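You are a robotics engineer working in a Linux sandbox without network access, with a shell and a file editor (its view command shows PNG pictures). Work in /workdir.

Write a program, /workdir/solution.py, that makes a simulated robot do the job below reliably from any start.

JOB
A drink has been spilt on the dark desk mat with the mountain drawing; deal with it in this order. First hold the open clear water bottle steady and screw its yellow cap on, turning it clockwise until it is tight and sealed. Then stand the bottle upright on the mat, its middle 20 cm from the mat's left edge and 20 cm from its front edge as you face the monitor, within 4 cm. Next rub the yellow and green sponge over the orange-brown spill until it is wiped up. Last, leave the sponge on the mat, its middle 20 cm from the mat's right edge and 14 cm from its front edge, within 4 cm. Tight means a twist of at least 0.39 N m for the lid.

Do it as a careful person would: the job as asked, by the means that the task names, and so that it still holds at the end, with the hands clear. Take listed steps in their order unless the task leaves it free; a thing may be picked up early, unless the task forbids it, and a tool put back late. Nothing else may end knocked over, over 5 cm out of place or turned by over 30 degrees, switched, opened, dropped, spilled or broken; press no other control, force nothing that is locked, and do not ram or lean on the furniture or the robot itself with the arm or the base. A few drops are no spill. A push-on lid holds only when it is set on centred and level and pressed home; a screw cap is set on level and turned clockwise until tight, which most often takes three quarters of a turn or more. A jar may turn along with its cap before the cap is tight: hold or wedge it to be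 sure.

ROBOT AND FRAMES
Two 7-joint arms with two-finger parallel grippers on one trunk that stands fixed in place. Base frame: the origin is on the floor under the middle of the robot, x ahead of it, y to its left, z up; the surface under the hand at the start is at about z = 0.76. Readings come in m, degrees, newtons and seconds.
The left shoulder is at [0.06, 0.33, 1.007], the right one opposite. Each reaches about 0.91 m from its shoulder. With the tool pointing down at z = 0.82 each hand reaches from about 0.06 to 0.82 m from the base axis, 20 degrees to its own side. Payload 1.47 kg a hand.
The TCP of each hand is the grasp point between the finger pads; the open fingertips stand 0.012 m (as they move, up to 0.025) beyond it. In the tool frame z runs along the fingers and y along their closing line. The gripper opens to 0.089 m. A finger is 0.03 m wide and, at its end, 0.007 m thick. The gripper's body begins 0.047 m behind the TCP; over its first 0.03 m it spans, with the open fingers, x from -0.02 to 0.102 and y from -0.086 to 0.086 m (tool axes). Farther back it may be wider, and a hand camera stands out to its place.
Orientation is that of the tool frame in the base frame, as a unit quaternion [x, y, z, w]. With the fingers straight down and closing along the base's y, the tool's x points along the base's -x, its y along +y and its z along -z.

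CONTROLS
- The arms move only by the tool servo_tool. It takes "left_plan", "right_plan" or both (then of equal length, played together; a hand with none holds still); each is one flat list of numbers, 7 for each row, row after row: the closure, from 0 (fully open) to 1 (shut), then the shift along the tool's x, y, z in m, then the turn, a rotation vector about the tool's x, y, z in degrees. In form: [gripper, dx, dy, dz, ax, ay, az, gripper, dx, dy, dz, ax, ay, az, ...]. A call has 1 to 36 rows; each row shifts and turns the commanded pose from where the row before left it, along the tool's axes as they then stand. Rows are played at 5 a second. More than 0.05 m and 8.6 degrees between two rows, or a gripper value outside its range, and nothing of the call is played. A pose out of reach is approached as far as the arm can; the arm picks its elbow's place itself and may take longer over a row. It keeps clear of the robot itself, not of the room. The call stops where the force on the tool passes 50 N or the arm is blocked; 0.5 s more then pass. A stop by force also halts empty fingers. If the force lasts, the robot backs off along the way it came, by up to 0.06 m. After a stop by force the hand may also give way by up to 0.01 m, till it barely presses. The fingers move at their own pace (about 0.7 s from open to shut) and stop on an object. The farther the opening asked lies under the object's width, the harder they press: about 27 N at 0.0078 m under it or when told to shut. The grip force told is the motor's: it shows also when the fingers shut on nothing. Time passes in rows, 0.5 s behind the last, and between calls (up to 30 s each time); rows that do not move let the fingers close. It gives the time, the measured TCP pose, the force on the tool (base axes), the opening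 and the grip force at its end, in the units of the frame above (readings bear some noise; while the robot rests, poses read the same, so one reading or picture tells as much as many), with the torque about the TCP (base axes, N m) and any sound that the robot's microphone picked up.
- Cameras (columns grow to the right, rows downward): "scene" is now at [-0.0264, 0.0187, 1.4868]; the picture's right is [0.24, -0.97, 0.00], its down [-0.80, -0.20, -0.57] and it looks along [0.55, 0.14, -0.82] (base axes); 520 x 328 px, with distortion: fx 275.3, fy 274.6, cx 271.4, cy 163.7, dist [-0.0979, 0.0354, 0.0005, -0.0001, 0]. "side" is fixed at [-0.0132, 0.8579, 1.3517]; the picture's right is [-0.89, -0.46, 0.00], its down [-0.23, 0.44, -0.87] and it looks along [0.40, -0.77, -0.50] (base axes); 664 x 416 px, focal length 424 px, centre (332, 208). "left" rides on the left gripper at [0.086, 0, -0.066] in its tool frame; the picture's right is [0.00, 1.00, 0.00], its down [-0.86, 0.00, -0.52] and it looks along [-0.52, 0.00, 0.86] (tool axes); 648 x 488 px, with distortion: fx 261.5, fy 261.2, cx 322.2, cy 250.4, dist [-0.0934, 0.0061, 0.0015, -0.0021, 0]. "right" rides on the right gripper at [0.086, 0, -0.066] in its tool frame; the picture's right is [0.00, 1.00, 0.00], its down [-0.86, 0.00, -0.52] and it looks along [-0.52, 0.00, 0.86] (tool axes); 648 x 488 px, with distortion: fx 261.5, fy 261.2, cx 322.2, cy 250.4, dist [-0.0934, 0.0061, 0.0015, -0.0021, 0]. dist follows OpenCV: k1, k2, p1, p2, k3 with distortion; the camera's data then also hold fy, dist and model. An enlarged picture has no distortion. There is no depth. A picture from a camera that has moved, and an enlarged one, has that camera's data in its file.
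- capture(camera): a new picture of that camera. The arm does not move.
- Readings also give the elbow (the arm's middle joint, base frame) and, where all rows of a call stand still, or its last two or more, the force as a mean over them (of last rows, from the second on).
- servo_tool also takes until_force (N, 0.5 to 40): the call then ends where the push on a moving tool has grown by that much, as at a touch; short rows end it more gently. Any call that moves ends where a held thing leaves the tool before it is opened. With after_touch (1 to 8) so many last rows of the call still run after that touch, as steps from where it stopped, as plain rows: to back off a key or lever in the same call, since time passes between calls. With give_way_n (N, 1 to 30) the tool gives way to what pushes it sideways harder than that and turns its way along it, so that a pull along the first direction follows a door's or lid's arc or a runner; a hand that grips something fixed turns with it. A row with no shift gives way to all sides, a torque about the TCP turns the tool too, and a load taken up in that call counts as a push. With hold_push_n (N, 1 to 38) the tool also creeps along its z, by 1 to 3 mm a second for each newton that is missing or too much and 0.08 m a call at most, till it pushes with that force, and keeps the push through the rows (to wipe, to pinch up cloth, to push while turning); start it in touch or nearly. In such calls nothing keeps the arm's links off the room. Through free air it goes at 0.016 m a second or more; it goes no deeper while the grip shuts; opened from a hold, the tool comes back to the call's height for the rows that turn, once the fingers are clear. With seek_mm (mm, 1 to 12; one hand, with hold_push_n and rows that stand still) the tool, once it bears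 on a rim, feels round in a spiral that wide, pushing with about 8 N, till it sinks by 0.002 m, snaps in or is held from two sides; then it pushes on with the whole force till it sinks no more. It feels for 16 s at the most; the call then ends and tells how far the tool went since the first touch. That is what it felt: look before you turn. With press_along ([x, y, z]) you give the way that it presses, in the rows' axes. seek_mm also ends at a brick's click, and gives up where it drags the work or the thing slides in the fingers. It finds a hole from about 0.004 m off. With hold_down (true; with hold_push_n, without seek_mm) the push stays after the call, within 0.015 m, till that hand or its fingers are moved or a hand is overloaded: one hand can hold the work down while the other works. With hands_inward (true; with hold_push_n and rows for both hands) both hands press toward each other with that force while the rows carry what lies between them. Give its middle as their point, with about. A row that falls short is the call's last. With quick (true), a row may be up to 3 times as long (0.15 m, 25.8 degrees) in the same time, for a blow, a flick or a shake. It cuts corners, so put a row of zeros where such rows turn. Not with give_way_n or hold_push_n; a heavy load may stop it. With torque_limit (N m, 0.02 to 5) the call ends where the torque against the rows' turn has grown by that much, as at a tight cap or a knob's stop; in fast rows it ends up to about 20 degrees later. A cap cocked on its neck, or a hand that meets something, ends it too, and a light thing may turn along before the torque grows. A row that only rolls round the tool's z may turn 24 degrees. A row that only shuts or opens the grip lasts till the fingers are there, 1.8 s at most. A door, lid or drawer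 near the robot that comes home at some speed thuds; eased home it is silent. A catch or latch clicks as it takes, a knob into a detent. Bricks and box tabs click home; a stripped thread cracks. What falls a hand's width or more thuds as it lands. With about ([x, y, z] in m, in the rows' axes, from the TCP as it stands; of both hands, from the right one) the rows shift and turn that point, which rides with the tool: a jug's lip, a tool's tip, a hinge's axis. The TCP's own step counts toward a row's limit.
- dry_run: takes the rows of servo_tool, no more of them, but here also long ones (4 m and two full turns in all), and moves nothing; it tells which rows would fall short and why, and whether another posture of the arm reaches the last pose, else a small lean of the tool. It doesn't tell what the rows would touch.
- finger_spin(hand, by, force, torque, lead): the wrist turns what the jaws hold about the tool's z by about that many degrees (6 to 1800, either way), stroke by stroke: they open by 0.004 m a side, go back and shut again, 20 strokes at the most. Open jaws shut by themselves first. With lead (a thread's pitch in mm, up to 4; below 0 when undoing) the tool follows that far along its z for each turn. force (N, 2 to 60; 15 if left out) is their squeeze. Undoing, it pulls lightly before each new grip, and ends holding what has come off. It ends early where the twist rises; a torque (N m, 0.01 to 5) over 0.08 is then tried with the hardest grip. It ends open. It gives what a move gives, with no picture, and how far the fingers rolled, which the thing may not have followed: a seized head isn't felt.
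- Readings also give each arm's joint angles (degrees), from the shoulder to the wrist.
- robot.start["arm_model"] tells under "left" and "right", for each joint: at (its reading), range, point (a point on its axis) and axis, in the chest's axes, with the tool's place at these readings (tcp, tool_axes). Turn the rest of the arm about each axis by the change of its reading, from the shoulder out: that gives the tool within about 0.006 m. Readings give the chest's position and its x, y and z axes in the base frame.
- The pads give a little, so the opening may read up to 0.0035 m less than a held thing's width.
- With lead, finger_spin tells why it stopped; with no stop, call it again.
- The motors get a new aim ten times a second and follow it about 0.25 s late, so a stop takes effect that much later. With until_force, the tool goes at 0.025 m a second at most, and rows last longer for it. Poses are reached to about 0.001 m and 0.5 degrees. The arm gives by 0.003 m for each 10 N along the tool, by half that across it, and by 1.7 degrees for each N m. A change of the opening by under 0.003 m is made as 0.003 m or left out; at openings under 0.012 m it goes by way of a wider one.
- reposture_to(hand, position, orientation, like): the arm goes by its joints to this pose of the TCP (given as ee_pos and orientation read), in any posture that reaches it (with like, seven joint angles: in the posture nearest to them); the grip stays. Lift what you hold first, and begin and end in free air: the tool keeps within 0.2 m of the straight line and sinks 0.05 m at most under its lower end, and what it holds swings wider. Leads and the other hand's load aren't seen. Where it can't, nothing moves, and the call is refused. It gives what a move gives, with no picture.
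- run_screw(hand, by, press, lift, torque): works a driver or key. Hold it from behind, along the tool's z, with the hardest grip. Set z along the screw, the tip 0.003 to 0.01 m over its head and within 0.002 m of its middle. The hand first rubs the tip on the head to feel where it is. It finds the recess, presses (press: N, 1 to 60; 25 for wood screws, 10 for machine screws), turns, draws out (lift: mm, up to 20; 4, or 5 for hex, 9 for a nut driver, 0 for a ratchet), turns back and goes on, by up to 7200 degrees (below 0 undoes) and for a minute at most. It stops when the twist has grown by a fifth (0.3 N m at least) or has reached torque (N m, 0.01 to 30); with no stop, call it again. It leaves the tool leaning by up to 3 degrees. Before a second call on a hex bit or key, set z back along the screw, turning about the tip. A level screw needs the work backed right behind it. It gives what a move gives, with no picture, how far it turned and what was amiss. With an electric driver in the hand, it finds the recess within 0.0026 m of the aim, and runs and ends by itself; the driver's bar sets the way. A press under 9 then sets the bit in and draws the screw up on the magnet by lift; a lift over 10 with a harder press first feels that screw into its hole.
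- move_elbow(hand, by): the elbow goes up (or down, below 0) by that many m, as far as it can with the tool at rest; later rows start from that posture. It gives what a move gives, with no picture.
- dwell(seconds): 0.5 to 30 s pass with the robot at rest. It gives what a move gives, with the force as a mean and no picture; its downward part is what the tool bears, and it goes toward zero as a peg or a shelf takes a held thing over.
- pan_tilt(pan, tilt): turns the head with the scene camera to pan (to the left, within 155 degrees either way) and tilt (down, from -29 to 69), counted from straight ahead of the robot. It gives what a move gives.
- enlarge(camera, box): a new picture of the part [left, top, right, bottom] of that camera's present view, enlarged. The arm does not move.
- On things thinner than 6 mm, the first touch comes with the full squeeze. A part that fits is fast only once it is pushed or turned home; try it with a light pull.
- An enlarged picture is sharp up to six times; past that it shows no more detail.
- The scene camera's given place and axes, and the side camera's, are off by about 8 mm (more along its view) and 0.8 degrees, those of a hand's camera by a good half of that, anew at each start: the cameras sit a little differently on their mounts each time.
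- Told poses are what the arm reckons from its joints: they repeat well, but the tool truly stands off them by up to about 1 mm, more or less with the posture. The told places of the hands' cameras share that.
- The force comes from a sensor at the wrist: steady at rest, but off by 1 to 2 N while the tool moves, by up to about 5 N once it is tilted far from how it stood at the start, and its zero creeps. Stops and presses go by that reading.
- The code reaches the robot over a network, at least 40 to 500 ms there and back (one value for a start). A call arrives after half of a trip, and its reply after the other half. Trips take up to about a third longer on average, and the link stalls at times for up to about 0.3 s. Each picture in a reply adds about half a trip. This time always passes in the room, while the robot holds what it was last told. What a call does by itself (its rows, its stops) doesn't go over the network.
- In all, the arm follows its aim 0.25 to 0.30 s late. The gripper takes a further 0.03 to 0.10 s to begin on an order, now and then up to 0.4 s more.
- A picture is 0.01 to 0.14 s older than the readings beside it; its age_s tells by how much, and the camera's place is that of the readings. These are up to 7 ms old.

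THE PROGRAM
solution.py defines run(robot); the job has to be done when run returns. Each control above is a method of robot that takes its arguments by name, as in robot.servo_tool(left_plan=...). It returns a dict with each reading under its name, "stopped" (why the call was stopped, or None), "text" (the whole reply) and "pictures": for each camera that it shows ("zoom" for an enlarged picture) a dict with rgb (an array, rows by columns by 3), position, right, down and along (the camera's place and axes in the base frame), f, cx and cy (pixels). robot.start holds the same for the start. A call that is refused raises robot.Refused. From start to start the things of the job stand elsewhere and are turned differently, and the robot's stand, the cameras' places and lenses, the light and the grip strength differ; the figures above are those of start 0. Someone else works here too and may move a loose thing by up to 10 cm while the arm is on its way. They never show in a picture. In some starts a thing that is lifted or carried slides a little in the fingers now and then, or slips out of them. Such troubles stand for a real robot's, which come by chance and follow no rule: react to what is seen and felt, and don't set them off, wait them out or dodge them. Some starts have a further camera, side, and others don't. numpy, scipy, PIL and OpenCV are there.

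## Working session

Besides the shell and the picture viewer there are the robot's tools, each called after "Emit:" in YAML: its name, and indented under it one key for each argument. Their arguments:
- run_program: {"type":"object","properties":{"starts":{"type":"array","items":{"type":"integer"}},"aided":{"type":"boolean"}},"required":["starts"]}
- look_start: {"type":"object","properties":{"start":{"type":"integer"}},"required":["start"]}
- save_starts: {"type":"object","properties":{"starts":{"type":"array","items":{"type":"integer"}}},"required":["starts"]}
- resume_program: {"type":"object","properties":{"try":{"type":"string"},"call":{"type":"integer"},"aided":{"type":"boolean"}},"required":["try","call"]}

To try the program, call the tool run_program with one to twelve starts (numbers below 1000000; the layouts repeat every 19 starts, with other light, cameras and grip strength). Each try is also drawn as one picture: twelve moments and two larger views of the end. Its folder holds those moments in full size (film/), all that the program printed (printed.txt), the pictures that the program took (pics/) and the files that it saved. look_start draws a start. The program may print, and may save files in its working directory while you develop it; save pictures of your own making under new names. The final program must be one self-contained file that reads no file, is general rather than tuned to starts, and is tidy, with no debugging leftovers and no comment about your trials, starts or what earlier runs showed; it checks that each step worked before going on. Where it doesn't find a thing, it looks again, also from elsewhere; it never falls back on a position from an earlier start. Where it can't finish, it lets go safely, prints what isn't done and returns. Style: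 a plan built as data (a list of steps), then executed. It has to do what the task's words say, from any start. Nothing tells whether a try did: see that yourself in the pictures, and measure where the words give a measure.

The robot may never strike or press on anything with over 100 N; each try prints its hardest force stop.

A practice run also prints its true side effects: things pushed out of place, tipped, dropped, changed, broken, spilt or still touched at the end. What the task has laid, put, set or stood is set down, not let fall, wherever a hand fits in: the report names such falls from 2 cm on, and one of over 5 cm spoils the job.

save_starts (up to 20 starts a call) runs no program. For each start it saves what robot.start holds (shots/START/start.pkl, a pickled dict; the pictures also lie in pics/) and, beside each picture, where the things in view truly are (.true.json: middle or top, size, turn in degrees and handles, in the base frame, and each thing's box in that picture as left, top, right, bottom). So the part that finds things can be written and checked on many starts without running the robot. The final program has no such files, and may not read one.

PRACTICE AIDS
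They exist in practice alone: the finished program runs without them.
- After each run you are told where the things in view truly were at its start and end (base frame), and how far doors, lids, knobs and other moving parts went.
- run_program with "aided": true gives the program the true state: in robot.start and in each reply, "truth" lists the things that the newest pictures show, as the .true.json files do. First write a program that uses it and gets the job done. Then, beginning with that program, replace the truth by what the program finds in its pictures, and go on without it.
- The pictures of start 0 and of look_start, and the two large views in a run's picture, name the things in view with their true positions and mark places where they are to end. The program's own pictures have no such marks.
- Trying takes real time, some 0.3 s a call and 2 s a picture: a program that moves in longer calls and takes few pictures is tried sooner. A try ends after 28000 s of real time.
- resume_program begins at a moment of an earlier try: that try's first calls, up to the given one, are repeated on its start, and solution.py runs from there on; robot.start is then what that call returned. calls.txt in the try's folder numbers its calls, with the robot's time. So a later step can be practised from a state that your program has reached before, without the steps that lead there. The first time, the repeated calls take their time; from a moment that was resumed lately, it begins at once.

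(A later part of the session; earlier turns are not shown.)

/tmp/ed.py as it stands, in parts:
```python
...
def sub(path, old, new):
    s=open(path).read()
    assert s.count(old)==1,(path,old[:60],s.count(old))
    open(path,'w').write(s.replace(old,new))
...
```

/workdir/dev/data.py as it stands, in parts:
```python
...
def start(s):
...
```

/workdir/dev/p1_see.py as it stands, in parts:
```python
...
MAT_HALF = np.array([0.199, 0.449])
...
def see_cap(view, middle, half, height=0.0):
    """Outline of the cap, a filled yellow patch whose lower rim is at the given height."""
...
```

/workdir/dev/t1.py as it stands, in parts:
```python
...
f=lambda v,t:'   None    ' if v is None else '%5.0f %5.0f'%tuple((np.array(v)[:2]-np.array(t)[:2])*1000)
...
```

```bash
cd /workdir/dev; sed -n 1,380p p3_job.py
```

```text
# ---------------------------------------------------------------- the job

# Where the things are to end, in the mat's frame.
BOTTLE_GOAL = np.array([0.20 - MAT_HALF[0], MAT_HALF[1] - 0.20])
SPONGE_GOAL = np.array([0.14 - MAT_HALF[0], 0.20 - MAT_HALF[1]])
GOAL_TOLERANCE = 0.025

HIGH = 0.37                  # a hand at this height is clear of everything on the mat
HOVER = 0.06                 # the left hand measures a rim from this far over it
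OVER_NECK = RING_HEIGHT + HOVER
HOLD_HEIGHT = 0.111
HOLD_PITCH = 25.0
HOLD_SHORT = 0.003           # the grasp point stays this short of the bottle's axis
HOLD_POSTURE = (10, 0, 10, 130, 110, 40, 30)
APPROACH = (0.14, 0.10, 0.065, 0.033, HOLD_SHORT)
CARRY_LIFT = 0.010
CAP_OPENING = 0.05
CAP_DROP = 0.026             # of the held cap's underside below the grasp point
TIP_REACH = 0.023            # of the fingertips past the grasp point, at that opening
FINGER_CORNER = np.array([-0.015, 0, TIP_REACH])
WRIST_EASY, WRIST_WOUND, WRIST_END = -135.0, 145.0, -165.0
TIGHT_TWIST = 0.39
AIMED_TWIST = 0.52
SPONGE_GRIP_HEIGHT = 0.029
SPONGE_CARRY_HEIGHT = 0.048
SPONGE_OPENING = 0.08
SPONGE_SQUEEZED = 0.03
WIPE_PUSH = 7.0

# The holding hand and forearm seen from above: (distance behind the bottle, radius).
HOLDER_OUTLINE = ((0.0, 0.05), (0.055, 0.08), (0.12, 0.06), (0.2, 0.09))
# Corners of the open downward hand with its camera: (along its yaw, to either side).
SPONGE_HAND_OUTLINE = ((0.04, 0.055), (0.02, 0.082), (-0.02, 0.082), (-0.12, 0.02))


class Job:
    """What is known of the desk, and the steps that change it."""

    def __init__(self, robot):
        self.link = Link(robot)
        self.left, self.right = Hand(self.link, "left"), Hand(self.link, "right")
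        self.mat = self.bottle = self.cap = self.sponge = self.spill = None
        self.camera_error = np.zeros(2)   # of what the hovering left camera measures, in its hand's frame
        self.holding_bottle = False
        self.unloaded = 0.0               # upward force reading of the right hand before it took the bottle
        self.held_cap = None              # middle of its underside in the left tool's axes, while it is held
        self.cap_upturned = False
        self.capped = False
        self.cap_sunk = 0.0               # how far the cap has run down the thread since it was set on
        self.sponge_squeeze = 0.0         # grip force on the sponge when it was taken; 0 while it is not held

    # ------------------------------------------------------------ looking

    def lookouts(self, hand):
        """Views of the mat from where the hand is, from the head, then from several other places."""
        if hand.pitch > 80:
            yield hand.look()
        yield self.link.look("scene")
        hand.rise(HIGH)
        for x, y, wrist in ((-0.08, 0.2, -135), (-0.13, 0.04, -135), (0.0, 0.3, -60), (0.03, 0.1, -100)):
            place = self.mat.place([x, y * hand.sign])
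            hand.move(above(place, HIGH + 0.03), hand.yaw_at(place, wrist))
            yield hand.look()

    def search(self, name, hand, see):
        for view in self.lookouts(hand):
            found = see(view, self.mat.middle, MAT_HALF + 0.06)
            if found is not None:
                return found
        raise Trouble(f"the {name} is nowhere to be seen")

    def see_neck(self, view, middle, half):
        if not self.capped:
            return see_ring(view, middle, half)
        cap = see_cap(view, middle, half, RING_HEIGHT + 0.002)
        return None if cap is None else cap.middle

    def park(self, hand):
        """Bring the downward hand up and to its own side."""
        place = hand.shoulder + [0.3, -0.1 * hand.sign]
        hand.rise(HIGH)
        hand.go(above(place, HIGH + 0.03))
        hand.point_down(above(place, HIGH + 0.03), hand.yaw_at(place, WRIST_EASY))

    def survey(self):
        """Find the mat and the things on it."""
        for hand in (self.left, self.right):
            self.park(hand)
        for pan, tilt in ((0, 56), (20, 50), (-20, 62)):
            self.link.call("pan_tilt", pan=pan, tilt=tilt)
            views = [self.link.look(camera) for camera in ("right", "left", "scene")]
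            self.mat = see_mat(views)
            if self.mat is not None:
                break
            for hand in (self.left, self.right):
                hand.go(hand.position + [0, 0.02 * hand.sign, 0.05])
        else:
            raise Trouble("the mat is nowhere to be seen")
        self.spill = self.search("spill", self.right, lambda view, *_: see_spill(view, self.mat))
        self.sponge = self.search("sponge", self.right, see_sponge)
        self.bottle = self.search("bottle", self.left, self.see_neck)
        self.cap = self.search("cap", self.left, see_cap).middle

    def sight_neck(self, wrist=None):
        """Measure the bottle's place from just over its neck, following it if it has been moved."""
        for _ in range(5):
            yaw = self.left.yaw if wrist is None else self.left.yaw_at(self.bottle, wrist)
            target = self.left.within_reach(above(self.bottle, OVER_NECK))
            if length(target - self.left.position) > 0.01 or abs(yaw - self.left.yaw) > 5:
                self.left.rise(OVER_NECK)
                if self.left.height > OVER_NECK + 0.02:
                    self.left.go(self.left.within_reach(above(self.bottle, self.left.height)), yaw)
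                self.left.go(target, yaw)
            view = self.left.look()
            rough = self.see_neck(view, self.bottle, 0.055)
            if rough is None:
                rough = self.see_neck(view, self.bottle, 0.15)
            exact = None if rough is None else see_rim(view, rough, RING_HEIGHT, RING_RADIUS)
            if rough is not None and length(rough - self.bottle) > 0.02:
                self.bottle = rough
            elif exact is None:
                self.left.rise(HIGH)
                self.bottle = self.search("bottle", self.left, self.see_neck)
            else:
                self.bottle = exact - turned(self.left.yaw) @ self.camera_error
                return self.bottle
        raise Trouble("the bottle's neck cannot be measured")

    def calibrate_on_neck(self, first_wrist, second_wrist):
        """Sight the neck from two sides: the camera's error turns with the hand, the neck does not."""
        for _ in range(3):
            first, first_turn = self.sight_neck(first_wrist), turned(self.left.yaw)
            second, second_turn = self.sight_neck(second_wrist), turned(self.left.yaw)
            error = np.linalg.solve(first_turn - second_turn, first - second)
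            if length(self.camera_error + error) < 0.016:
                self.camera_error = self.camera_error + error
                self.bottle = second - second_turn @ error
                return
        raise Trouble("the sightings of the neck disagree")

    # ------------------------------------------------------------ the bottle

    def hold_yaw(self, place):
        """The direction in which the right hand reaches for a bottle that stands at place."""
        def awkwardness(slant):
            way = unit(self.right.outward(place) + slant)
            rearmost = max(self.mat.local(place - back * way)[0] + radius for back, radius in HOLDER_OUTLINE[1:])
            fold = length(place - 0.34 * way - self.right.shoulder)
            return abs(slant - 25) + 1500 * max(rearmost - SHELF_FRONT + 0.01, 0) + 1000 * max(0.24 - fold, 0)
        return self.right.outward(place) + min(range(0, 61, 5), key=awkwardness)

    def hold_pose(self, place, yaw, back=HOLD_SHORT, lift=0.0):
        return above(place - back * unit(yaw), HOLD_HEIGHT + lift), yaw, HOLD_PITCH

    def ready_pose(self):
        """Where the right arm changes between pointing down and pointing sideways."""
        return above(self.right.shoulder + [0.34, 0.2], HIGH - 0.02), 62.0, HOLD_PITCH

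    def approach_bottle(self):
        """Bring the open right hand around the bottle in short steps; False if it was moved meanwhile."""
        place, yaw = self.bottle, self.hold_yaw(self.bottle)
        self.right.go(*self.hold_pose(place, yaw, APPROACH[0], 0.07))
        self.right.go(*self.hold_pose(place, yaw, APPROACH[0]), speed=0.1)
        for back in APPROACH[1:]:
            if length(self.sight_neck() - place) > 0.004:
                return False
            if not self.right.move(*self.hold_pose(place, yaw, back), speed=0.025, until_force=2.5):
                return False
        return length(self.sight_neck() - place) < 0.004

    def back_off(self):
        """Draw the open right hand straight back and up."""
        right = self.right
        along = (self.bottle - right.position[:2]) @ unit(right.yaw)
        behind = right.position[:2] - np.clip(0.11 - along, 0, 0.13) * unit(right.yaw)
        right.go(above(behind, HOLD_HEIGHT + 0.005), pitch=HOLD_PITCH, speed=0.08)
        right.go(*self.ready_pose())

    def hold_bottle(self):
        """Take the bottle from the side with the right hand, while the left one watches it."""
        if self.holding_bottle:
            return
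        if self.right.pitch > 80:
            self.park(self.left)
            self.right.reposture(*self.ready_pose(), HOLD_POSTURE)
        self.left.grip(CAP_OPENING)
        self.calibrate_on_neck(WRIST_EASY + 90, WRIST_EASY)
        for _ in range(5):
            if self.approach_bottle():
                self.close_on_bottle()
                if self.holding_bottle:
                    return
                self.right.grip(FULL_OPENING, steps=3)
            self.back_off()
            self.sight_neck()
        raise Trouble("the right hand gets no hold of the bottle")

    def close_on_bottle(self):
        self.unloaded = self.right.force[2]
        self.right.grip(2 * BOTTLE_RADIUS - 0.006, steps=5)
        self.right.grip(0.0)
        self.holding_bottle = abs(self.right.width + 0.004 - 2 * BOTTLE_RADIUS) < 0.006

    def let_go_of_bottle(self):
        """Set the bottle down if it is lifted, open the right hand and take it away."""
        right = self.right
        if right.pitch > 80 or right.height > OVER_NECK:
            return
        if self.holding_bottle and right.height > HOLD_HEIGHT + 0.003:
            right.move(above(right.position, HOLD_HEIGHT - 0.002), pitch=HOLD_PITCH, speed=0.008, until_force=2.5)
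        right.grip(FULL_OPENING, steps=6)
        self.holding_bottle = False
        self.back_off()

    def watch_from(self, place):
        """Have the left hand wait high over place, and see whether the sponge is still where it was."""
        self.left.rise(HIGH)
        self.left.go(self.left.within_reach(above(place, HIGH)), self.left.yaw_at(place, WRIST_EASY))
        for view in (self.link.look("scene"), self.left.look()):
            self.sponge = see_sponge(view, self.sponge.middle, 0.18) or self.sponge

    def carry_bottle(self, goal):
        """Carry the bottle just over the mat; wherever it sags, stand it down and take it anew."""
        right = self.right
        for _ in range(8):
            self.hold_bottle()
            start, start_yaw = self.bottle, right.yaw
            self.watch_from(max(start, goal, key=lambda place: place[1]))
            lift = CARRY_LIFT + (0 if self.way_is_free(start, goal) else SPONGE_HEIGHT)
            carried = right.move(*self.hold_pose(start, start_yaw, lift=lift), speed=0.02)
            count = int(length(goal - start) / 0.04) + 1
            for share in np.linspace(0, 1, count + 1)[1:]:
                if not carried or self.unloaded - right.force[2] < 0.6 * BOTTLE_WEIGHT:
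                    break
                yaw = start_yaw + share * (self.hold_yaw(goal) - start_yaw)
                pose = self.hold_pose(start + share * (goal - start), yaw, lift=lift)
                carried = right.move(*pose, speed=0.025, until_force=2.0)
            self.stand_bottle_down()
            if length(self.bottle - goal) < 0.01:
                return
        raise Trouble("the bottle cannot be carried")

    def stand_bottle_down(self):
        """Lower the bottle onto the mat, let it find its own stand and hold it again."""
        right = self.right
        right.move(above(right.position, HOLD_HEIGHT - 0.002), pitch=HOLD_PITCH, speed=0.008, until_force=2.5)
        right.grip(FULL_OPENING, steps=7)
        self.holding_bottle = False
        self.bottle = expected = right.position[:2] + HOLD_SHORT * unit(right.yaw)
        if length(self.sight_neck(WRIST_EASY) - expected) < 0.012:
            right.go(*self.hold_pose(self.bottle, right.yaw), speed=0.03)
            self.close_on_bottle()
        if not self.holding_bottle:
            right.grip(FULL_OPENING, steps=3)
            self.back_off()

    def way_is_free(self, start, goal):
        """Whether the bottle's foot passes the sponge and the loose cap without coming nearer than it may."""
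        ends = self.sponge.middle + np.outer([-0.02, 0.02], unit(self.sponge.yaw))
        things = [(end, 0.04) for end in ends] + ([] if self.capped else [(self.cap, CAP_RADIUS)])
        return all(distance_to_path(place, start, goal) >= min(radius + BOTTLE_RADIUS + 0.015, length(place - start))
                   for place, radius in things)

    def is_clear(self, place, radius):
        """Whether a thing of that radius can stand at place, off the spill and the sponge."""
        return (length(self.spill - place).min() > radius + 0.015
                and length(self.sponge.middle - place) > radius + 0.07)

    def room_for_cap(self, bottle, cap):
        """The gap between the left hand at the cap and the right hand at the bottle."""
        camera = cap - 0.1 * unit(self.left.yaw_at(cap, WRIST_WOUND))
        wrist = cap - 0.076 * unit(self.left.outward(cap))
        way = unit(self.hold_yaw(bottle))
        return min(length(bottle - back * way - place) - radius - size
                   for back, radius in HOLDER_OUTLINE
                   for place, size in ((cap, 0.065), (camera, 0.03), (wrist, 0.055)))

    def suits_screwing(self, place, margin=0.0):
        """Whether the left hand can turn freely over a bottle at place."""
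        return self.mat.local(place)[0] < 0.115 - margin and length(place - self.left.shoulder) < 0.625 - margin

    def make_room(self):
        """Hold the bottle at a spot that leaves the left hand room, shifting it if need be."""
        for _ in range(4):
            self.hold_bottle()
            if self.suits_screwing(self.bottle) and self.room_for_cap(self.bottle, self.cap) > 0.015:
                return
            spots = self.mat.place(grid([-0.01, 0.1], [0.1, 0.26], 0.02)).reshape(-1, 2)
            spots = [spot for spot in spots if self.is_clear(spot, BOTTLE_RADIUS) and self.suits_screwing(spot, 0.02)
                     and length(spot - self.right.shoulder) > 0.47
                     and length(spot - self.mat.place(BOTTLE_GOAL)) > 0.07]
            self.carry_bottle(min(spots, key=lambda spot: length(spot - self.bottle)
                                  + 20 * max(0.028 - self.room_for_cap(spot, self.cap), 0)
                                  + 0.2 * (not self.way_is_free(self.bottle, spot))))
        raise Trouble("there is no room to take the cap")

    # ------------------------------------------------------------ the cap

    def sight_cap(self, wrist):
        """Measure the cap from just over it; False if it does not lie flat where it was seen."""
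        left = self.left
        yaw = left.yaw_at(self.cap, wrist)
        left.rise(OVER_NECK)
        left.go(above(self.cap, OVER_NECK), yaw)
        outline = see_cap(left.look(), self.cap, 0.06)
        if outline is None:
            return False
        if outline.short < 0.8 * outline.long:
            self.topple_cap(outline)
            return False
        for _ in range(3):
            left.go(above(self.cap, HOVER), yaw, speed=0.1)
            view = left.look()
            outline = see_cap(view, self.cap, 0.05)
            exact = None if outline is None else see_rim(view, outline.middle, 0.0, CAP_RADIUS)
            if exact is None:
                return False
            self.cap = exact - turned(left.yaw) @ self.camera_error
            self.cap_upturned = see_hollow(view, exact)
            if length(self.cap - left.position[:2]) < 0.01:
                return True
        return False

    def topple_cap(self, outline):
        """Lay a cap that stands on its edge flat, by stroking over it with the shut fingers."""
        left = self.left
        way = max(unit(outline.yaw + np.array([-90, 90])), key=lambda side: side @ (self.bottle - outline.middle))
        start, end = above(outline.middle + np.outer([-0.035, 0.005], way), TIP_REACH + 1.6 * CAP_RADIUS)
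        left.grip(0.0)
        left.go(above(start, HOVER + 0.03), speed=0.1)
        if left.move(start, speed=0.025, until_force=3):
            left.move(end, speed=0.015, until_force=3)
        left.rise(OVER_NECK)
        left.grip(CAP_OPENING)

    def turn_cap_over(self):
        """Take the held, upturned cap to the free left end of the mat and right it in two quarter turns."""
        left = self.left
        yaw = self.mat.yaw + 90
        spot = max(self.mat.place([[-0.11, 0.37], [0.05, 0.37]]), key=lambda place: length(place - self.bottle))
        if distance_to_path(self.bottle, spot, spot - 0.08 * unit(yaw)) < 0.13:
            raise Trouble("there is no room to turn the cap over")
        if not (left.move(above(self.cap, OVER_NECK)) and left.move(above(spot, OVER_NECK), yaw)):
            return
        self.cap = spot
        self.let_go_of_cap()
        if self.sight_cap(left.wrist_at(spot, yaw)) and self.tip_cap(CAP_HEIGHT / 2, CAP_RADIUS):
            self.tip_cap(CAP_RADIUS, CAP_HEIGHT / 2)

    def tip_cap(self, height_before, height_after):
        """Tip the cap by a quarter turn where it lies; the heights are those of its middle."""
        left = self.left
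        first_pitch, last_pitch, up = 150.0, 60.0, np.array([0, 0, 1.0])
        grasp = above(self.cap, 0) - tool_axes(left.yaw, first_pitch).apply(FINGER_CORNER)
        left.go(grasp + 0.035 * up, pitch=first_pitch)
        left.move(grasp - 0.006 * up, pitch=first_pitch, speed=0.012, until_force=3)
        left.go(left.position + 0.002 * up, pitch=first_pitch)
        if not self.close_on_cap(self.cap):
            return False
        middle = left.axes.inv().apply(above(self.cap, height_before) - left.position)
        release = above(self.cap, height_after) - tool_axes(left.yaw, last_pitch).apply(middle)
        if not (left.move(grasp + 0.025 * up, pitch=first_pitch) and left.move(release + 0.025 * up, pitch=last_pitch)):
            return False
        left.move(release - 0.006 * up, pitch=last_pitch, speed=0.012, until_force=2)
        left.grip(CAP_OPENING, steps=4)
        self.held_cap = None
        left.go(above(self.cap, HOVER))
        return True

    def pinch_cap(self):
        """Feel for the mat beside the cap and close on the cap; False if the fingers do not get it."""
        left = self.left
        left.go(above(self.cap, TIP_REACH + CAP_HEIGHT + 0.005), speed=0.05)
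        left.move(above(self.cap, TIP_REACH - 0.008), speed=0.012, until_force=3)
        if left.height > TIP_REACH + 0.006:
            return False
        left.go(above(self.cap, left.height + CAP_DROP - TIP_REACH))
        return self.close_on_cap(self.cap)
```

```bash
cd /workdir/dev; sed -n 380,720p p3_job.py
```

```text
        return self.close_on_cap(self.cap)

    def close_on_cap(self, place):
        left = self.left
        left.grip(2 * CAP_RADIUS - 0.002, steps=4)
        left.grip(0.0)
        self.held_cap = np.array([(left.position[:2] - place) @ unit(left.yaw), 0, CAP_DROP])
        return self.has_cap()

    def has_cap(self):
        return abs(self.left.width - 2 * CAP_RADIUS) < 0.003

    def cap_in_hand(self, guess, doubts):
        """Where the camera sees the held cap, in the tool's axes."""
        left = self.left
        view = left.look()
        for doubt in doubts:
            seen = see_held_cap(view, left.position + left.axes.apply(guess), doubt)
            if seen is not None and self.has_cap():
                return left.axes.inv().apply(seen - left.position)
        return None

    def carry_cap(self, wrist):
        """Bring the cap over the neck and see how it has slid; False if it is lost or has slid too far."""
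        left = self.left
        before = self.cap_in_hand(self.held_cap, (0.014, 0.02))
        if (before is None or not left.move(above(self.cap, OVER_NECK))
                or not left.move(above(self.bottle, OVER_NECK), left.yaw_at(self.bottle, wrist))):
            return False
        after = self.cap_in_hand(before, (0.004, 0.012))
        if after is None:
            return False
        if length(after - before) > 0.003:
            self.held_cap += (after - before) * [1, 0, 1]
        return abs(self.held_cap[0]) < 0.011 and abs(self.held_cap[2] - CAP_DROP) < 0.0055

    def seat_cap(self):
        """Lower the held cap onto the neck, pushing and then feeling round if it catches on the rim."""
        left = self.left
        seat = above(self.bottle, SEAT_HEIGHT) - left.axes.apply(self.held_cap)
        if not left.move(seat + [0, 0, 0.016], speed=0.03):
            return False
        left.move(seat - [0, 0, 0.006], speed=0.008, until_force=3)
        for feeling in ({}, {"seek_mm": 5}):
            if left.position[2] > seat[2] + 0.002:
                left.play([left.row()] * 6, hold_push_n=6, **feeling)
        self.capped = abs(left.position[2] - seat[2]) < 0.0035 and self.has_cap()
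        self.cap_sunk = 0.0
        return self.capped

    def let_go_of_cap(self):
        """Leave the cap on the neck, or set it back where it was taken from, and raise the left hand."""
        left = self.left
        if self.held_cap is None:
            return
        if not self.capped and left.width > CAP_HEIGHT / 2 and left.squeeze > 8:
            if length(left.position[:2] - self.cap) > 0.02:
                left.rise(OVER_NECK)
                left.move(above(self.cap, OVER_NECK))
            if length(left.position[:2] - self.cap) < 0.02:
                left.move(above(self.cap, min(CAP_DROP + 0.025, left.height)))
                left.move(above(self.cap, TIP_REACH), speed=0.012, until_force=3)
        left.grip(CAP_OPENING, steps=4)
        self.held_cap = None
        left.rise(OVER_NECK)

    def set_cap_on(self):
        """Fetch the cap and set it level on the neck of the held bottle."""
        wrist = WRIST_WOUND
        for _ in range(8):
            if self.capped:
                return
            if self.cap is None:
                self.cap = self.search("cap", self.left, see_cap).middle
            self.make_room()
            self.calibrate_on_neck(wrist - 180, wrist)
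            if self.sight_cap(wrist):
                if not self.pinch_cap():
                    wrist = WRIST_WOUND - (WRIST_WOUND - wrist + 45) % 135
                elif self.cap_upturned:
                    self.turn_cap_over()
                elif self.carry_cap(wrist) and self.seat_cap():
                    return
            self.let_go_of_cap()
            self.park(self.left)
            self.cap = None
        raise Trouble("the cap does not get onto the neck")

    def take_cap_on_neck(self):
        """Have the left hand hold the seated cap squarely, taking it anew if it does not."""
        left = self.left
        if self.held_cap is None or length(above(self.bottle, SEAT_HEIGHT + CAP_DROP) - left.position) > 0.003:
            self.let_go_of_cap()
            self.hold_bottle()
            left.go(above(self.bottle, OVER_NECK), left.yaw_at(self.bottle, WRIST_WOUND))
            left.move(above(self.bottle, SEAT_HEIGHT + CAP_DROP), speed=0.02, until_force=3)
            if not self.close_on_cap(self.bottle):
                self.let_go_of_cap()
                self.capped, self.cap = False, None
                raise Trouble("the cap has left the neck")

    def tighten_cap(self):
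        """Turn the cap down briskly while it runs free, then in small steps until it is tight."""
        left = self.left
        self.set_cap_on()
        self.take_cap_on_neck()
        left.play([left.row()] * 3, hold_push_n=4)
        rest, top = left.torque[2], left.height
        twists = [0.0]
        while len(twists) < 18 and twists[-1] < AIMED_TWIST:
            if left.joints[6] < WRIST_END + 8:
                left.grip(CAP_OPENING)
                left.roll(-150, 15)
                left.grip(0.0, steps=4)
            if twists[-1] < 0.08:
                if len(twists) > 5:
                    break
                left.roll(min(left.joints[6] - WRIST_END - 4, 200), 6, hold_push_n=4, torque_limit=0.12)
            left.roll(3.5, 2, rest=2)
            twists.append(left.torque[2] - rest)
        self.cap_sunk += top - left.height
        if max(twists) < TIGHT_TWIST or self.cap_sunk < 0.0012:
            self.unscrew_cap()
            raise Trouble("the cap does not run down its thread and get tight")
        self.let_go_of_cap()
        self.sight_neck()

    def unscrew_cap(self):
        """Turn the cap back and, if it comes free, lift it off."""
        left = self.left
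        left.roll(left.joints[6] - WRIST_WOUND - 15, 6, hold_push_n=1)
        self.capped = not left.move(above(left.position, OVER_NECK), speed=0.01, until_force=4)

    def stand_bottle(self):
        """Stand the bottle at its place and take both hands away."""
        self.carry_bottle(self.mat.place(BOTTLE_GOAL))
        self.let_go_of_bottle()
        if length(self.sight_neck() - self.mat.place(BOTTLE_GOAL)) > GOAL_TOLERANCE:
            raise Trouble("the bottle does not stand at its place")
        self.park(self.left)

    # ------------------------------------------------------------ the sponge

    def turn_to_sponge(self):
        """Have the right hand point down with the sponge's yaw, high over the mat and well off the monitor."""
        right, middle = self.right, self.sponge.middle
        right.rise(HIGH - 0.05)
        right.point_down(above(right.shoulder + [0.31, 0.15], HIGH - 0.03),
                         right.yaw_at(middle, right.wrist_at(middle, self.sponge_yaw())))

    def sponge_yaw(self):
        """The yaw along the sponge that keeps the camera on the robot's side."""
        return wrap(2 * (self.sponge.yaw - self.mat.yaw + 15)) / 2 + self.mat.yaw - 15

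    def shelf_gap(self):
        """The gap between the shelf and the open hand around the sponge."""
        corners = np.array([[x, y] for x, y in SPONGE_HAND_OUTLINE for y in (y, -y)])
        return SHELF_FRONT - self.mat.local(self.sponge.middle + corners @ turned(self.sponge_yaw()).T)[:, 0].max()

    def over_sponge(self, height):
        """The point at that height from which the right hand's fingers aim at the sponge."""
        back = np.tan(np.radians(self.right.lean)) * (height - SPONGE_GRIP_HEIGHT)
        return above(self.sponge.middle - [back, 0], height)

    def draw_sponge_out(self):
        """Bring the leaning hand away from the shelf, with the sponge if it has it, and straighten it."""
        right = self.right
        right.move(right.position + [-0.06, 0, 0.008], speed=0.04)
        self.let_go_of_sponge()
        right.rise(0.25)
        right.lean = 0.0

    def take_sponge(self):
        """Take the sponge from above, across its width."""
        right = self.right
        for _ in range(7):
            if self.sponge_squeeze:
                return
            if right.pitch < 80 or abs(wrap(self.sponge_yaw() - right.yaw)) > 25:
                self.turn_to_sponge()
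            right.rise(0.25)
            self.sponge = self.search("sponge", right, see_sponge)
            turn = wrap(2 * (self.sponge.yaw - right.yaw)) / 2
            if abs(turn) < 30:
                right.grip(SPONGE_OPENING)
                if self.shelf_gap() < 0.005:
                    right.lean = np.clip(-700 * self.shelf_gap(), 10, 22)
                right.go(self.over_sponge(0.25), right.yaw + turn)
                self.pinch_sponge()
                if right.lean:
                    self.draw_sponge_out()
        if not self.sponge_squeeze:
            raise Trouble("the right hand gets no hold of the sponge")

    def pinch_sponge(self):
        """Go down around the sponge, looking again on the way, and squeeze it if it is still there."""
        right = self.right
        for height in (0.16, SPONGE_HEIGHT + 0.06, SPONGE_HEIGHT + 0.035, SPONGE_GRIP_HEIGHT):
            yaw = right.yaw + wrap(2 * (self.sponge.yaw - right.yaw)) / 2
            right.move(self.over_sponge(height), yaw, speed=0.025, until_force=3)
            seen = see_sponge(right.look(), self.sponge.middle, 0.17) or self.sponge
            if right.height > height + 0.007 or length(seen.middle - self.sponge.middle) > 0.02:
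                return
            self.sponge = seen
        right.grip(SPONGE_SIZE[1], steps=3, rise=0.001)
        right.grip(SPONGE_SQUEEZED, steps=4, rise=0.003)
        if right.squeeze > 4:
            self.sponge_squeeze = float(right.squeeze)
        else:
            right.grip(SPONGE_OPENING, steps=4)

    def has_sponge(self):
        return self.right.squeeze > 0.55 * self.sponge_squeeze

    def easy_yaw(self, place):
        """A yaw at place that leaves the right wrist about as it is, but off its stops."""
        return self.right.yaw_at(place, np.clip(self.right.joints[6], -140, 140))

    def bring_sponge(self, place, yaw):
        """Carry the sponge low to place and set it on the mat; False if it has slipped."""
        right = self.right
        for point in (right.position[:2], place):
            if not right.move(above(point, SPONGE_CARRY_HEIGHT), yaw if point is place else None, speed=0.1):
                return False
        right.move(above(place, SPONGE_GRIP_HEIGHT), speed=0.015, until_force=3)
        return self.has_sponge() and right.position[2] < MAT_Z + SPONGE_CARRY_HEIGHT - 0.003

    def let_go_of_sponge(self):
        right = self.right
        if self.sponge_squeeze:
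            right.move(above(right.position, SPONGE_GRIP_HEIGHT + 0.004), speed=0.015, until_force=3)
            right.grip(FULL_OPENING, steps=6)
            self.sponge, self.sponge_squeeze = Box(right.position[:2], right.yaw, *SPONGE_SIZE), 0.0
            right.rise(0.25)

    def rub(self, margin):
        """Rub to and fro over the whole spill, along the fingers' closing line; False if the sponge slips."""
        right = self.right
        yaw = self.easy_yaw(self.spill.mean(axis=0))
        spill = self.spill @ turned(yaw)
        low, high = spill.min(axis=0) - margin, spill.max(axis=0) + margin
        first, last = low[0] + SPONGE_SIZE[0] / 2, high[0] - SPONGE_SIZE[0] / 2
        step = (high[1] - low[1]) / 6
        strokes = ([right.row((0, step, 0))] * 6 + [right.row((0, -step, 0))] * 6) * 6
        for lane in np.linspace(first, last, int(abs(last - first) / 0.055) + 2):
            if not (self.bring_sponge(turned(yaw) @ [lane, low[1]], yaw)
                    and right.play([right.row((0, 0, 0.001))] * 3, hold_push_n=WIPE_PUSH)
                    and right.play(strokes, hold_push_n=WIPE_PUSH)):
                return False
        return self.has_sponge()

    def spill_is_gone(self):
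        low, high = self.spill.min(axis=0), self.spill.max(axis=0)
        places = grid((low + high) / 2, (high - low) / 2 + 0.028, 0.001)
        return (see_film(self.link.look_closely("scene", above(places, 0)), places) < 0.00003
                or see_film(self.link.look_closely("left", above(places, 0)), places) < 0.00003)

    def wipe_spill(self):
        """Rub the sponge over the spill until no trace of it is to be seen."""
        self.turn_to_sponge()
        spill = see_spill(self.right.look(), self.mat)
        if spill is not None:
            self.spill = np.vstack([self.spill, spill])
        aside = self.mat.place(SPONGE_GOAL)
        for attempt in range(10):
            self.take_sponge()
            rubbed = self.rub(0.025 + 0.001 * attempt)
            if rubbed and self.bring_sponge(aside, self.easy_yaw(aside)) and self.spill_is_gone():
                return
            self.let_go_of_sponge()
        raise Trouble("a trace of the spill stays on the mat")

    def leave_sponge(self):
        """Set the sponge down at its place and take the hand away."""
        goal = self.mat.place(SPONGE_GOAL)
        for _ in range(5):
            self.take_sponge()
            if length(self.right.position[:2] - goal) > 0.005:
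                self.bring_sponge(goal, self.easy_yaw(goal))
            self.let_go_of_sponge()
            self.sponge = self.search("sponge", self.right, see_sponge)
            if length(self.sponge.middle - goal) < GOAL_TOLERANCE:
                self.park(self.right)
                return
        raise Trouble("the sponge does not lie at its place")

    # ------------------------------------------------------------ ending

    def check_places(self):
        """With both hands away, see that bottle and sponge are still at their places, or put them back."""
        self.bottle = self.search("bottle", self.left, self.see_neck)
        if length(self.bottle - self.mat.place(BOTTLE_GOAL)) > GOAL_TOLERANCE:
            self.stand_bottle()
            self.turn_to_sponge()
        self.sponge = self.search("sponge", self.right, see_sponge)
        if length(self.sponge.middle - self.mat.place(SPONGE_GOAL)) > GOAL_TOLERANCE:
            self.leave_sponge()

    def let_go(self):
        """Set down whatever is held and take both hands up from the mat."""
        for release in (self.let_go_of_cap, lambda: self.left.rise(HIGH),
                        self.let_go_of_bottle, self.let_go_of_sponge, lambda: self.right.rise(0.25)):
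            try:
                release()
            except Trouble as trouble:
                print(f"While letting go: {trouble}.")
        self.right.lean = 0.0


PLAN = [
    ("find the mat and the things on it", Job.survey),
    ("hold the bottle steady", Job.hold_bottle),
    ("set the cap on the bottle", Job.set_cap_on),
    ("screw the cap tight", Job.tighten_cap),
    ("stand the bottle at its place", Job.stand_bottle),
    ("wipe up the spill", Job.wipe_spill),
    ("leave the sponge at its place", Job.leave_sponge),
    ("check that all has stayed in place", Job.check_places),
]


def carry_out(job, name, step):
    """Try a step a few times, letting go of everything after each failure."""
    for _ in range(3):
        try:
            step(job)
            print(f"Done: {name}.")
            return True
        except Trouble as trouble:
            print(f"Could not {name}: {trouble}.")
            job.let_go()
    return False


def run(robot):
    job = Job(robot)
    for index, (name, step) in enumerate(PLAN):
        if not carry_out(job, name, step):
            print(f"Not done: {'; '.join(name for name, _ in PLAN[index:])}.")
            return
```

```bash
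cd /workdir/dev; cat x2.py x3.py; echo ------; cat t1.py; echo -----; cat p9_log.py ed.py; cat sum.py
```

```text
LAY = {0: (0.504, 0.156), 1: (0.508, 0.071), 2: (0.405, 0.116), 3: (0.433, 0.185), 4: (0.406, 0.071), 5: (0.583, 0.101), 6: (0.53, 0.102), 7: (0.474, 0.146), 8: (0.556, 0.071), 9: (0.554, 0.042), 10: (0.558, 0.117), 11: (0.582, 0.083), 12: (0.535, 0.076), 13: (0.439, 0.059), 14: (0.456, 0.03), 15: (0.305, 0.114), 16: (0.499, 0.054), 17: (0.465, 0.046), 18: (0.47, 0.158)}
real_run = run

def put_cap(j, loc):
    j.make_room(); j.let_go_of_bottle(); j.calibrate_on_neck(WRIST_WOUND - 180, WRIST_WOUND)
    assert j.sight_cap(WRIST_WOUND) and j.pinch_cap()
    j.left.move(above(j.cap, OVER_NECK)); j.cap = j.mat.place(loc); j.let_go_of_cap(); j.park(j.left); j.turn_to_sponge()

def put_bottle(j, loc):
    j.carry_bottle(j.mat.place(loc)); j.let_go_of_bottle(); j.park(j.left); j.turn_to_sponge()

def put_sponge(j, loc):
    j.take_sponge(); p = j.mat.place(loc[:2]); j.bring_sponge(p, j.right.yaw + wrap(2 * (loc[2] - j.right.yaw)) / 2); j.let_go_of_sponge()

def after(name, nth, action, cls=Job):
    f = getattr(cls, name); n = [0]
    def g(self, *a, **k):
        n[0] += 1; mine = n[0]; r = f(self, *a, **k)
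        if mine == nth: log('INJECT', name); action(self)
        return r
    setattr(cls, name, g)
    PLAN[:] = [(a, g if b is f else b) for a, b in PLAN]

def fail(_): raise Trouble('injected')

def stale(j):
    j.bottle = j.bottle + [-0.05, 0.08]; j.cap = j.cap + [0.03, 0.09]; j.sponge = j.sponge._replace(middle=j.sponge.middle + [0.08, -0.05])

def ghost(off, upto):
    """the bottle seems to stand off by off until the hand is that near"""
    f = Job.sight_neck; st = {}
    def g(self, wrist=None):
        if st.get('over') or (wrist is not None and 'p' not in st and wrist != WRIST_EASY): return f(self, wrist)
        if 'p' not in st: return f(self, wrist)
        if length(self.right.position[:2] - st['p']) < upto: st['over'] = True; log('INJECT moved'); return f(self, wrist)
        return self.bottle
    def shift(j):
        st['p'] = j.bottle = j.bottle + turned(j.hold_yaw(j.bottle)) @ off; j.left.go(above(j.bottle, OVER_NECK))
    Job.sight_neck = g; after('calibrate_on_neck', 1, shift)

def ghost_sponge(off, n):
    f = globals()['see_sponge']; st = {'n': 0}
    def g(view, middle, half):
        if st.get('on') and st['n'] < n:
            st['n'] += 1
            if 'b' not in st: b = f(view, middle, half); st['b'] = b._replace(middle=b.middle + off)
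            return st['b']
        return f(view, middle, half)
    globals()['see_sponge'] = g; after('turn_to_sponge', 1, lambda j: st.update(on=True))

def drop_sponge():
    f = Job.bring_sponge; n = [0]
    def g(self, place, yaw):
        n[0] += 1
        if n[0] in (1, 4):
            r = self.right; r.move(above(r.position, SPONGE_CARRY_HEIGHT)); r.move(above((r.position[:2] + place) / 2, SPONGE_CARRY_HEIGHT)); log('INJECT drop')
            r.grip(FULL_OPENING); r.rise(0.07); r.grip(SPONGE_SQUEEZED); return False
        return f(self, place, yaw)
    Job.bring_sponge = g

def wrong_goals():
    BOTTLE_GOAL[:] += [0.05, 0.06]; SPONGE_GOAL[:] += [0.06, -0.04]
    def back(j): BOTTLE_GOAL[:] -= [0.05, 0.06]; SPONGE_GOAL[:] -= [0.06, -0.04]
    after('leave_sponge', 1, back)


def run(robot):
    b = [t for t in robot.start['truth'] if t['name'] == 'water bottle'][0]['centre'][:2]
    lay = min(LAY, key=lambda k: length(np.array(LAY[k]) - b))
    if lay in ARRANGE:
        j = Job(robot); j.survey()
        for f, loc in ARRANGE[lay]: f(j, loc)
        j.park(j.left); j.park(j.right); j.right.grip(FULL_OPENING)
        pics = {}
        for c in ('left', 'right'):
            r = robot.capture(camera=c); pics.update(r['pictures'])
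        robot.start.update(r); robot.start['pictures'] = pics; log('ARRANGED')
    if lay in FAULTS: FAULTS[lay]()
    import builtins
    globals()['print'] = lambda *a, **k: builtins.print(*a, **k) if k or not a[0].startswith('Done') or 'check' in a[0] else None
    real_run(robot)

ARRANGE = {
    8: [(put_cap, (-0.06, 0.055))],
    0: [(put_cap, (-0.16, 0.15))],
    15: [(put_bottle, (-0.16, 0.02))],
    5: [(put_bottle, (0.13, 0.17))],
    9: [(put_bottle, (0.09, -0.05))],
    3: [(put_sponge, (0.06, -0.34, 40))],
}
FAULTS = {
    11: lambda: (after('survey', 1, stale), drop_sponge()),
    16: lambda: (ghost([-0.03, 0.05], 0.11), ghost_sponge([0.03, 0.05], 3), wrong_goals()),
    17: lambda: (after('roll', 1, fail, Hand), after('watch_from', 1, fail), after('bring_sponge', 2, fail)),
}
------
from data import *
from p1_see import *
import time
f=lambda v,t:'   None    ' if v is None else '%5.0f %5.0f'%tuple((np.array(v)[:2]-np.array(t)[:2])*1000)
for s in STARTS:
    d,T=start(s); V={c:View(p) for c,p in d['pictures'].items()}
    t0=time.time(); m=see_mat([V['left'],V['right'],V['scene']]); t1=time.time()
    o=f'{s:2d} mat {f(m and m.middle,T["mat"])} {m and m.yaw:4}'
    cams=('left','right','scene')
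    o+=' ring '+'|'.join(f(see_ring(V[c],m.middle,MAT_HALF+0.03),T['water bottle']['centre']) for c in cams)
    o+=' cap '+'|'.join(f(see_cap(V[c],m.middle,MAT_HALF+0.03),T['lid']['centre']) for c in cams)
    cs=np.array(T['sponge']['corners'])[:,:2]; e=max((cs[1]-cs[0],cs[2]-cs[1]),key=length)
    sp=[see_sponge(V[c],m.middle,MAT_HALF+0.03) for c in cams]
    o+=' sp '+'|'.join(f(x and x.middle,T['sponge']['centre']) for x in sp)+' %.0f'%(wrap(2*(sp[1].yaw-bearing(e)))/2 if sp[1] else 99)
    x=see_spill(V['right'],m)
    o+=' spill '+(f(x.mean(0),T['mat'])+f(np.ptp(x,axis=0),[0,0]) if x is not None else 'None')
    print(' '.join(o.split()))
print(t1-t0,time.time()-t1)
-----


# ---- dev logging
def _instrument():
    import functools
    np.set_printoptions(precision=4, suppress=True, linewidth=200, threshold=12)
    out = open('log.txt', 'w', buffering=1); depth = [0]; last = {}
    def log(*a): print('  ' * depth[0] + ' '.join(str(x) for x in a), file=out)
    globals()['log'] = log
    call = Link.call
    def logged(self, control, **kw):
        try: r = call(self, control, **kw)
        except Trouble as t:
            log('REFUSED', t); raise
        last['n'] = last.get('n', 0) + 1
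        h = kw.get('hand') or ('left' if 'left_plan' in kw else 'right' if 'right_plan' in kw else None)
        o = {k: v for k, v in kw.items() if not k.endswith('_plan') and k not in ('hand', 'position', 'orientation', 'like')}
        s = f"#{last['n']} {control[:5]} {o or ''}"
        if h:
            s += f" {h[0].upper()} t={r['clock']} p={r[h+'_ee_pos']} F={r[h+'_ft_force']} Tz={r[h+'_torque'][2]} w={r[h+'_grip_width']}/{r[h+'_gripper_force']} q={[round(x) for x in r[h+'_joint angles']]}".replace(', ', ',')
        extra = [l for l in r['text'].split('\n') if not l.startswith(('left_', 'right_', 'left joints', 'right joints', 'clock', 'chest', 'head', 'taken'))]
        if extra: s += ' !! ' + ' | '.join(extra).replace('the force on the tool changed by as much as was asked', 'TOUCH').split('; the commanded pose')[0][:220]
        for t in r.get('truth') or []:
            if t['name'] in ('lid', 'water bottle', 'sponge'):
                v = (t['centre'], t.get('tilt'), t.get('yaw') if t['name'] != 'sponge' else t.get('top_z'))
                if last.get(t['name']) != v: s += f" <{t['name'][:3]} {v}>".replace(', ', ',')
                last[t['name']] = v
        log(s); return r
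    Link.call = logged
    def wrapf(f, name, enter):
        @functools.wraps(f)
        def g(*a, **k):
            if enter: log('>', name); depth[0] += 1
            try: r = f(*a, **k)
            except Trouble as t:
                log('TROUBLE', t); raise
            finally:
                if enter: depth[0] -= 1
            if r is not None or not enter: log('=', name, r if np.ndim(r if not isinstance(r, tuple) else 0) < 2 else (len(r), r.mean(0) if len(r) else None))
            return r
        return g
    quiet = {'lookouts', 'hold_yaw', 'hold_pose', 'ready_pose', 'way_is_free', 'is_clear', 'room_for_cap', 'see_neck', 'sponge_yaw', 'easy_yaw', 'has_sponge', 'has_cap', 'over_sponge'}
    for n, f in list(vars(Job).items()):
        if callable(f) and not n.startswith('_') and n not in quiet: setattr(Job, n, wrapf(f, n, True))
    for n, f in list(globals().items()):
        if n.startswith('see_'): globals()[n] = wrapf(f, n, False)
    PLAN[:] = [type(p)(*[getattr(Job, x.__name__) if callable(x) else x for x in p]) if hasattr(p, '_fields') else tuple(getattr(Job, x.__name__) if callable(x) else x for x in p) for p in PLAN]
_instrument()
import re
def sub(path, old, new):
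    s=open(path).read()
    assert s.count(old)==1,(path,old[:60],s.count(old))
    open(path,'w').write(s.replace(old,new))
def method(path,name,new):
    s=open(path).read()
    m=re.search(r'^    def %s\(.*?(?=^    def |^    # ---|^\S|\Z)'%name,s,re.S|re.M)
    assert m,name
    tail='\n\n' if s[m.end():m.end()+1] not in (' ','') else '\n' if s[m.end():] else ''
    open(path,'w').write(s[:m.start()]+(new.strip('\n')+'\n'+tail if new.strip() else '')+s[m.end():])
P1,P2,P3='/workdir/dev/p1_see.py','/workdir/dev/p2_hand.py','/workdir/dev/p3_job.py'
import sys,re,glob,collections
for d in sys.argv[1:]:
    L=open(d+'/log.txt').read()
    c=collections.Counter(re.findall(r'> (\w+)',L))
    tz=[float(x) for x in re.findall(r'Tz=(\S+)',L[L.find('> tighten_cap'):L.find('> stand_bottle\n')])] or [0]
    g=re.findall(r'w=0.03\d*/(\S+)',L[L.find('> tighten_cap'):])[:1]
    print(d.split('/')[-1],{k[:12]:c[k] for k in('approach_bottle','stand_bottle_down','sight_cap','pinch_cap','seat_cap','pinch_sponge','rub') if c[k]!=1},'seek',L.count('seek_mm'),'Tz',max(tz),g,'film',[round(float(x)*1e6) if x!='inf' else x for x in re.findall(r'see_film (\S+)',L)],'None',collections.Counter(re.findall(r'= (see_\w+) None',L)).most_common(),'T',L.count('TROUBLE'),set(re.sub(r'[\d.]+','',x)[:70] for x in re.findall(r'!! (.*?)(?: <|$)',L,re.M) if 'TOUCH' not in x and 'torque grew' not in x and 'times;' not in x))
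```

```bash
cd /workdir/dev; python3 - <<'E'
exec(open('ed.py').read())
sub('t1.py',"f(see_cap(V[c],m.middle,MAT_HALF+0.03),","f(getattr(see_cap(V[c],m.middle,MAT_HALF+0.03),'middle',None),")
sub('x2.py',"robot.start.update(r); robot.start['pictures'] = pics","robot.start.update(j.link.readings); robot.start.update(r); robot.start['pictures'] = pics")
E
time python3 t1.py
```

```text
0 mat 10 3 -0.5 ring -2 -0| 3 -4| 18 9 cap 4 -3| 6 1| 14 9 sp 6 -1| 8 1| None -0 spill -53 -68 68 84
1 mat 6 3 -0.5 ring 3 0| -1 0| 14 11 cap 1 1| 2 2| 12 9 sp -0 -3| 5 3| 16 5 -1 spill -55 -66 68 84
2 mat -2 -5 0.0 ring -4 2| 5 1| -10 -7 cap -4 -2| None | -9 -6 sp 4 -3| 4 -2| None -1 spill -55 -68 68 84
3 mat -2 -5 0.0 ring -6 -6| -4 -5| -13 -2 cap -2 -6| -1 -2| -13 -4 sp -3 2| 1 2| None -1 spill -58 -67 68 82
4 mat 6 -7 0.0 ring -0 -6| -3 -5| 11 6 cap 1 -8| None | 11 3 sp 1 -11| 3 -6| 14 1 -2 spill -57 -72 70 84
5 mat 2 -3 0.0 ring -6 -2| -2 -2| 8 -7 cap -4 -1| -3 1| 9 -9 sp -4 -2| 0 -1| None 0 spill -59 -67 66 82
6 mat 2 1 0.0 ring -6 2| -2 1| -2 -8 cap 1 1| -1 2| -2 -7 sp 2 4| 4 1| None 0 spill -57 -67 68 84
7 mat -4 1 0.0 ring -7 1| -1 3| None cap -6 1| -3 3| 11 -2 sp -8 -0| 0 -2| 14 -4 0 spill -60 -69 68 84
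8 mat -0 -3 0.0 ring -6 -0| -8 -10| None cap -3 1| -3 -6| 6 -0 sp -3 -1| 1 -2| None 0 spill -60 -72 68 82
9 mat -4 -3 -0.5 ring -8 3| None | -17 9 cap -6 -2| 3 -0| -7 7 sp -7 -2| 7 4| 1 13 -2 spill -56 -64 70 84
10 mat -0 -7 -0.5 ring -1 -6| -3 3| -2 -15 cap -1 -6| -3 3| -0 -15 sp 2 -11| 0 -1| None 0 spill -62 -67 68 84
11 mat 2 -3 0.0 ring -13 7| -7 2| None cap -2 2| -4 1| 6 -6 sp 5 12| -2 1| 10 -7 0 spill -61 -66 66 80
12 mat 2 -7 -0.5 ring 0 -4| -11 -9| 12 -3 cap 2 -5| -7 -5| 11 -2 sp 0 -9| -6 -2| None -1 spill -66 -71 66 82
13 mat -4 1 0.0 ring -4 3| -8 -7| -3 -2 cap -5 1| -6 -5| -4 1 sp 1 -6| -0 2| -1 -1 0 spill -62 -69 68 80
14 mat -2 -5 -0.5 ring -7 -3| -3 -11| 1 6 cap -5 -5| 0 -10| -1 9 sp -2 -5| 1 -9| 1 5 -1 spill -59 -77 68 82
15 mat 6 -1 -0.5 ring 3 3| 6 2| 9 -3 cap 4 -2| 14 5| 13 -1 sp 4 -2| 5 7| None 1 spill -53 -61 68 82
16 mat -6 1 0.0 ring -2 7| -11 1| 14 -5 cap 2 0| -10 3| 16 -1 sp 3 1| -8 1| 15 -4 0 spill -68 -66 68 82
17 mat -2 5 -1.0 ring -2 -8| 3 3| -8 -1 cap -5 0| 2 6| -5 1 sp -10 -9| 1 -1| -6 3 -0 spill -57 -66 68 84
18 mat 4 1 0.0 ring -1 2| -2 -3| 10 -6 cap 0 2| 3 2| 13 -5 sp -1 -2| 5 6| None -0 spill -55 -62 66 82
19 mat -2 -5 0.0 ring -9 -7| -3 -5| -6 -6 cap -6 -6| 1 -4| -4 -6 sp -6 -9| 3 -1| -1 -6 2 spill -56 -69 66 82
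20 mat 2 -1 -0.5 ring -7 5| -1 -4| 6 -4 cap 0 6| -1 -2| 6 1 sp 0 12| 0 -3| None -1 spill -59 -71 68 84
21 mat -2 3 0.0 ring -5 5| -1 3| -4 -2 cap -4 1| None | -3 -3 sp -1 2| 2 5| None -1 spill -58 -64 68 82
22 mat -6 -5 0.0 ring -7 -7| -8 -6| -18 -0 cap -4 -8| -7 -4| -14 0 sp -3 -8| -3 -4| -6 6 -1 spill -64 -71 68 84
23 mat -2 1 -1.0 ring -5 3| 4 -4| -9 -7 cap -2 2| None | -7 -7 sp -5 -1| 2 1| -7 8 -1 spill -56 -69 64 78
24 mat -2 1 0.0 ring -6 6| 1 -13| -3 -1 cap -7 5| 9 -10| -2 2 sp -2 -1| 9 -6| -1 1 0 spill -51 -75 68 82
25 mat 2 1 -0.5 ring -2 2| 5 3| None cap -1 2| 3 5| 12 -4 sp 1 -3| 6 -3| None 0 spill -55 -68 68 84
26 mat -4 -3 -0.5 ring -8 4| -1 1| 10 -14 cap -4 6| -4 1| 4 -15 sp -4 9| -1 -6| None 0 spill -61 -71 68 86
27 mat 4 -7 0.0 ring -15 6| -7 -14| -9 3 cap -2 0| 2 -9| -4 -1 sp -1 11| 4 -6| 5 6 0 spill -56 -75 66 82
28 mat -0 1 0.0 ring 5 -1| -3 9| -7 -3 cap 9 -2| -8 11| -0 -5 sp 11 -3| -8 6| 3 0 1 spill -64 -61 68 86
29 mat -4 1 0.5 ring -3 4| 12 7| -13 2 cap -8 3| 8 5| -10 4 sp -2 -2| None | -6 6 99 spill -50 -67 70 84
30 mat -2 -7 0.0 ring 1 -3| -16 -8| None cap -1 -4| -9 -5| -8 -7 sp 6 -14| -5 1| None 0 spill -67 -69 66 80
31 mat 2 -7 -1.0 ring 2 -3| None | 11 13 cap 3 -3| -1 -2| 15 11 sp 3 -6| -1 -3| None -0 spill -60 -69 68 84
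32 mat 4 1 -0.5 ring 0 0| 5 0| 2 0 cap 5 -2| 6 4| 2 -0 sp -1 -0| 3 -4| 8 -5 -0 spill -56 -67 74 86
33 mat 2 -1 -0.5 ring 4 -6| -4 -2| -7 0 cap 7 -8| -2 0| -3 4 sp 7 -8| -0 2| -8 7 -1 spill -60 -67 68 82
34 mat -2 -1 0.0 ring 0 -2| -1 -4| 0 -16 cap 0 -3| None | 4 -19 sp 2 -3| -0 -0| 4 -9 1 spill -59 -68 66 82
35 mat -2 1 -0.5 ring -2 2| -6 -3| -8 -3 cap 4 0| -2 0| -9 -1 sp 1 4| -1 2| -8 -4 0 spill -60 -66 66 82
36 mat -2 -7 0.0 ring -4 3| -5 -16| 1 -5 cap 0 -3| 2 -13| -5 -4 sp 5 -3| 1 -9| -3 -13 -0 spill -58 -78 68 82
37 mat 4 5 0.0 ring -2 -6| -1 3| 11 13 cap -1 -5| 2 6| 7 15 sp 2 -5| 2 4| 9 11 -1 spill -57 -63 66 82
1.393214225769043 0.5939936637878418
real	0m52.130s
user	0m51.065s
sys	0m1.743s
```

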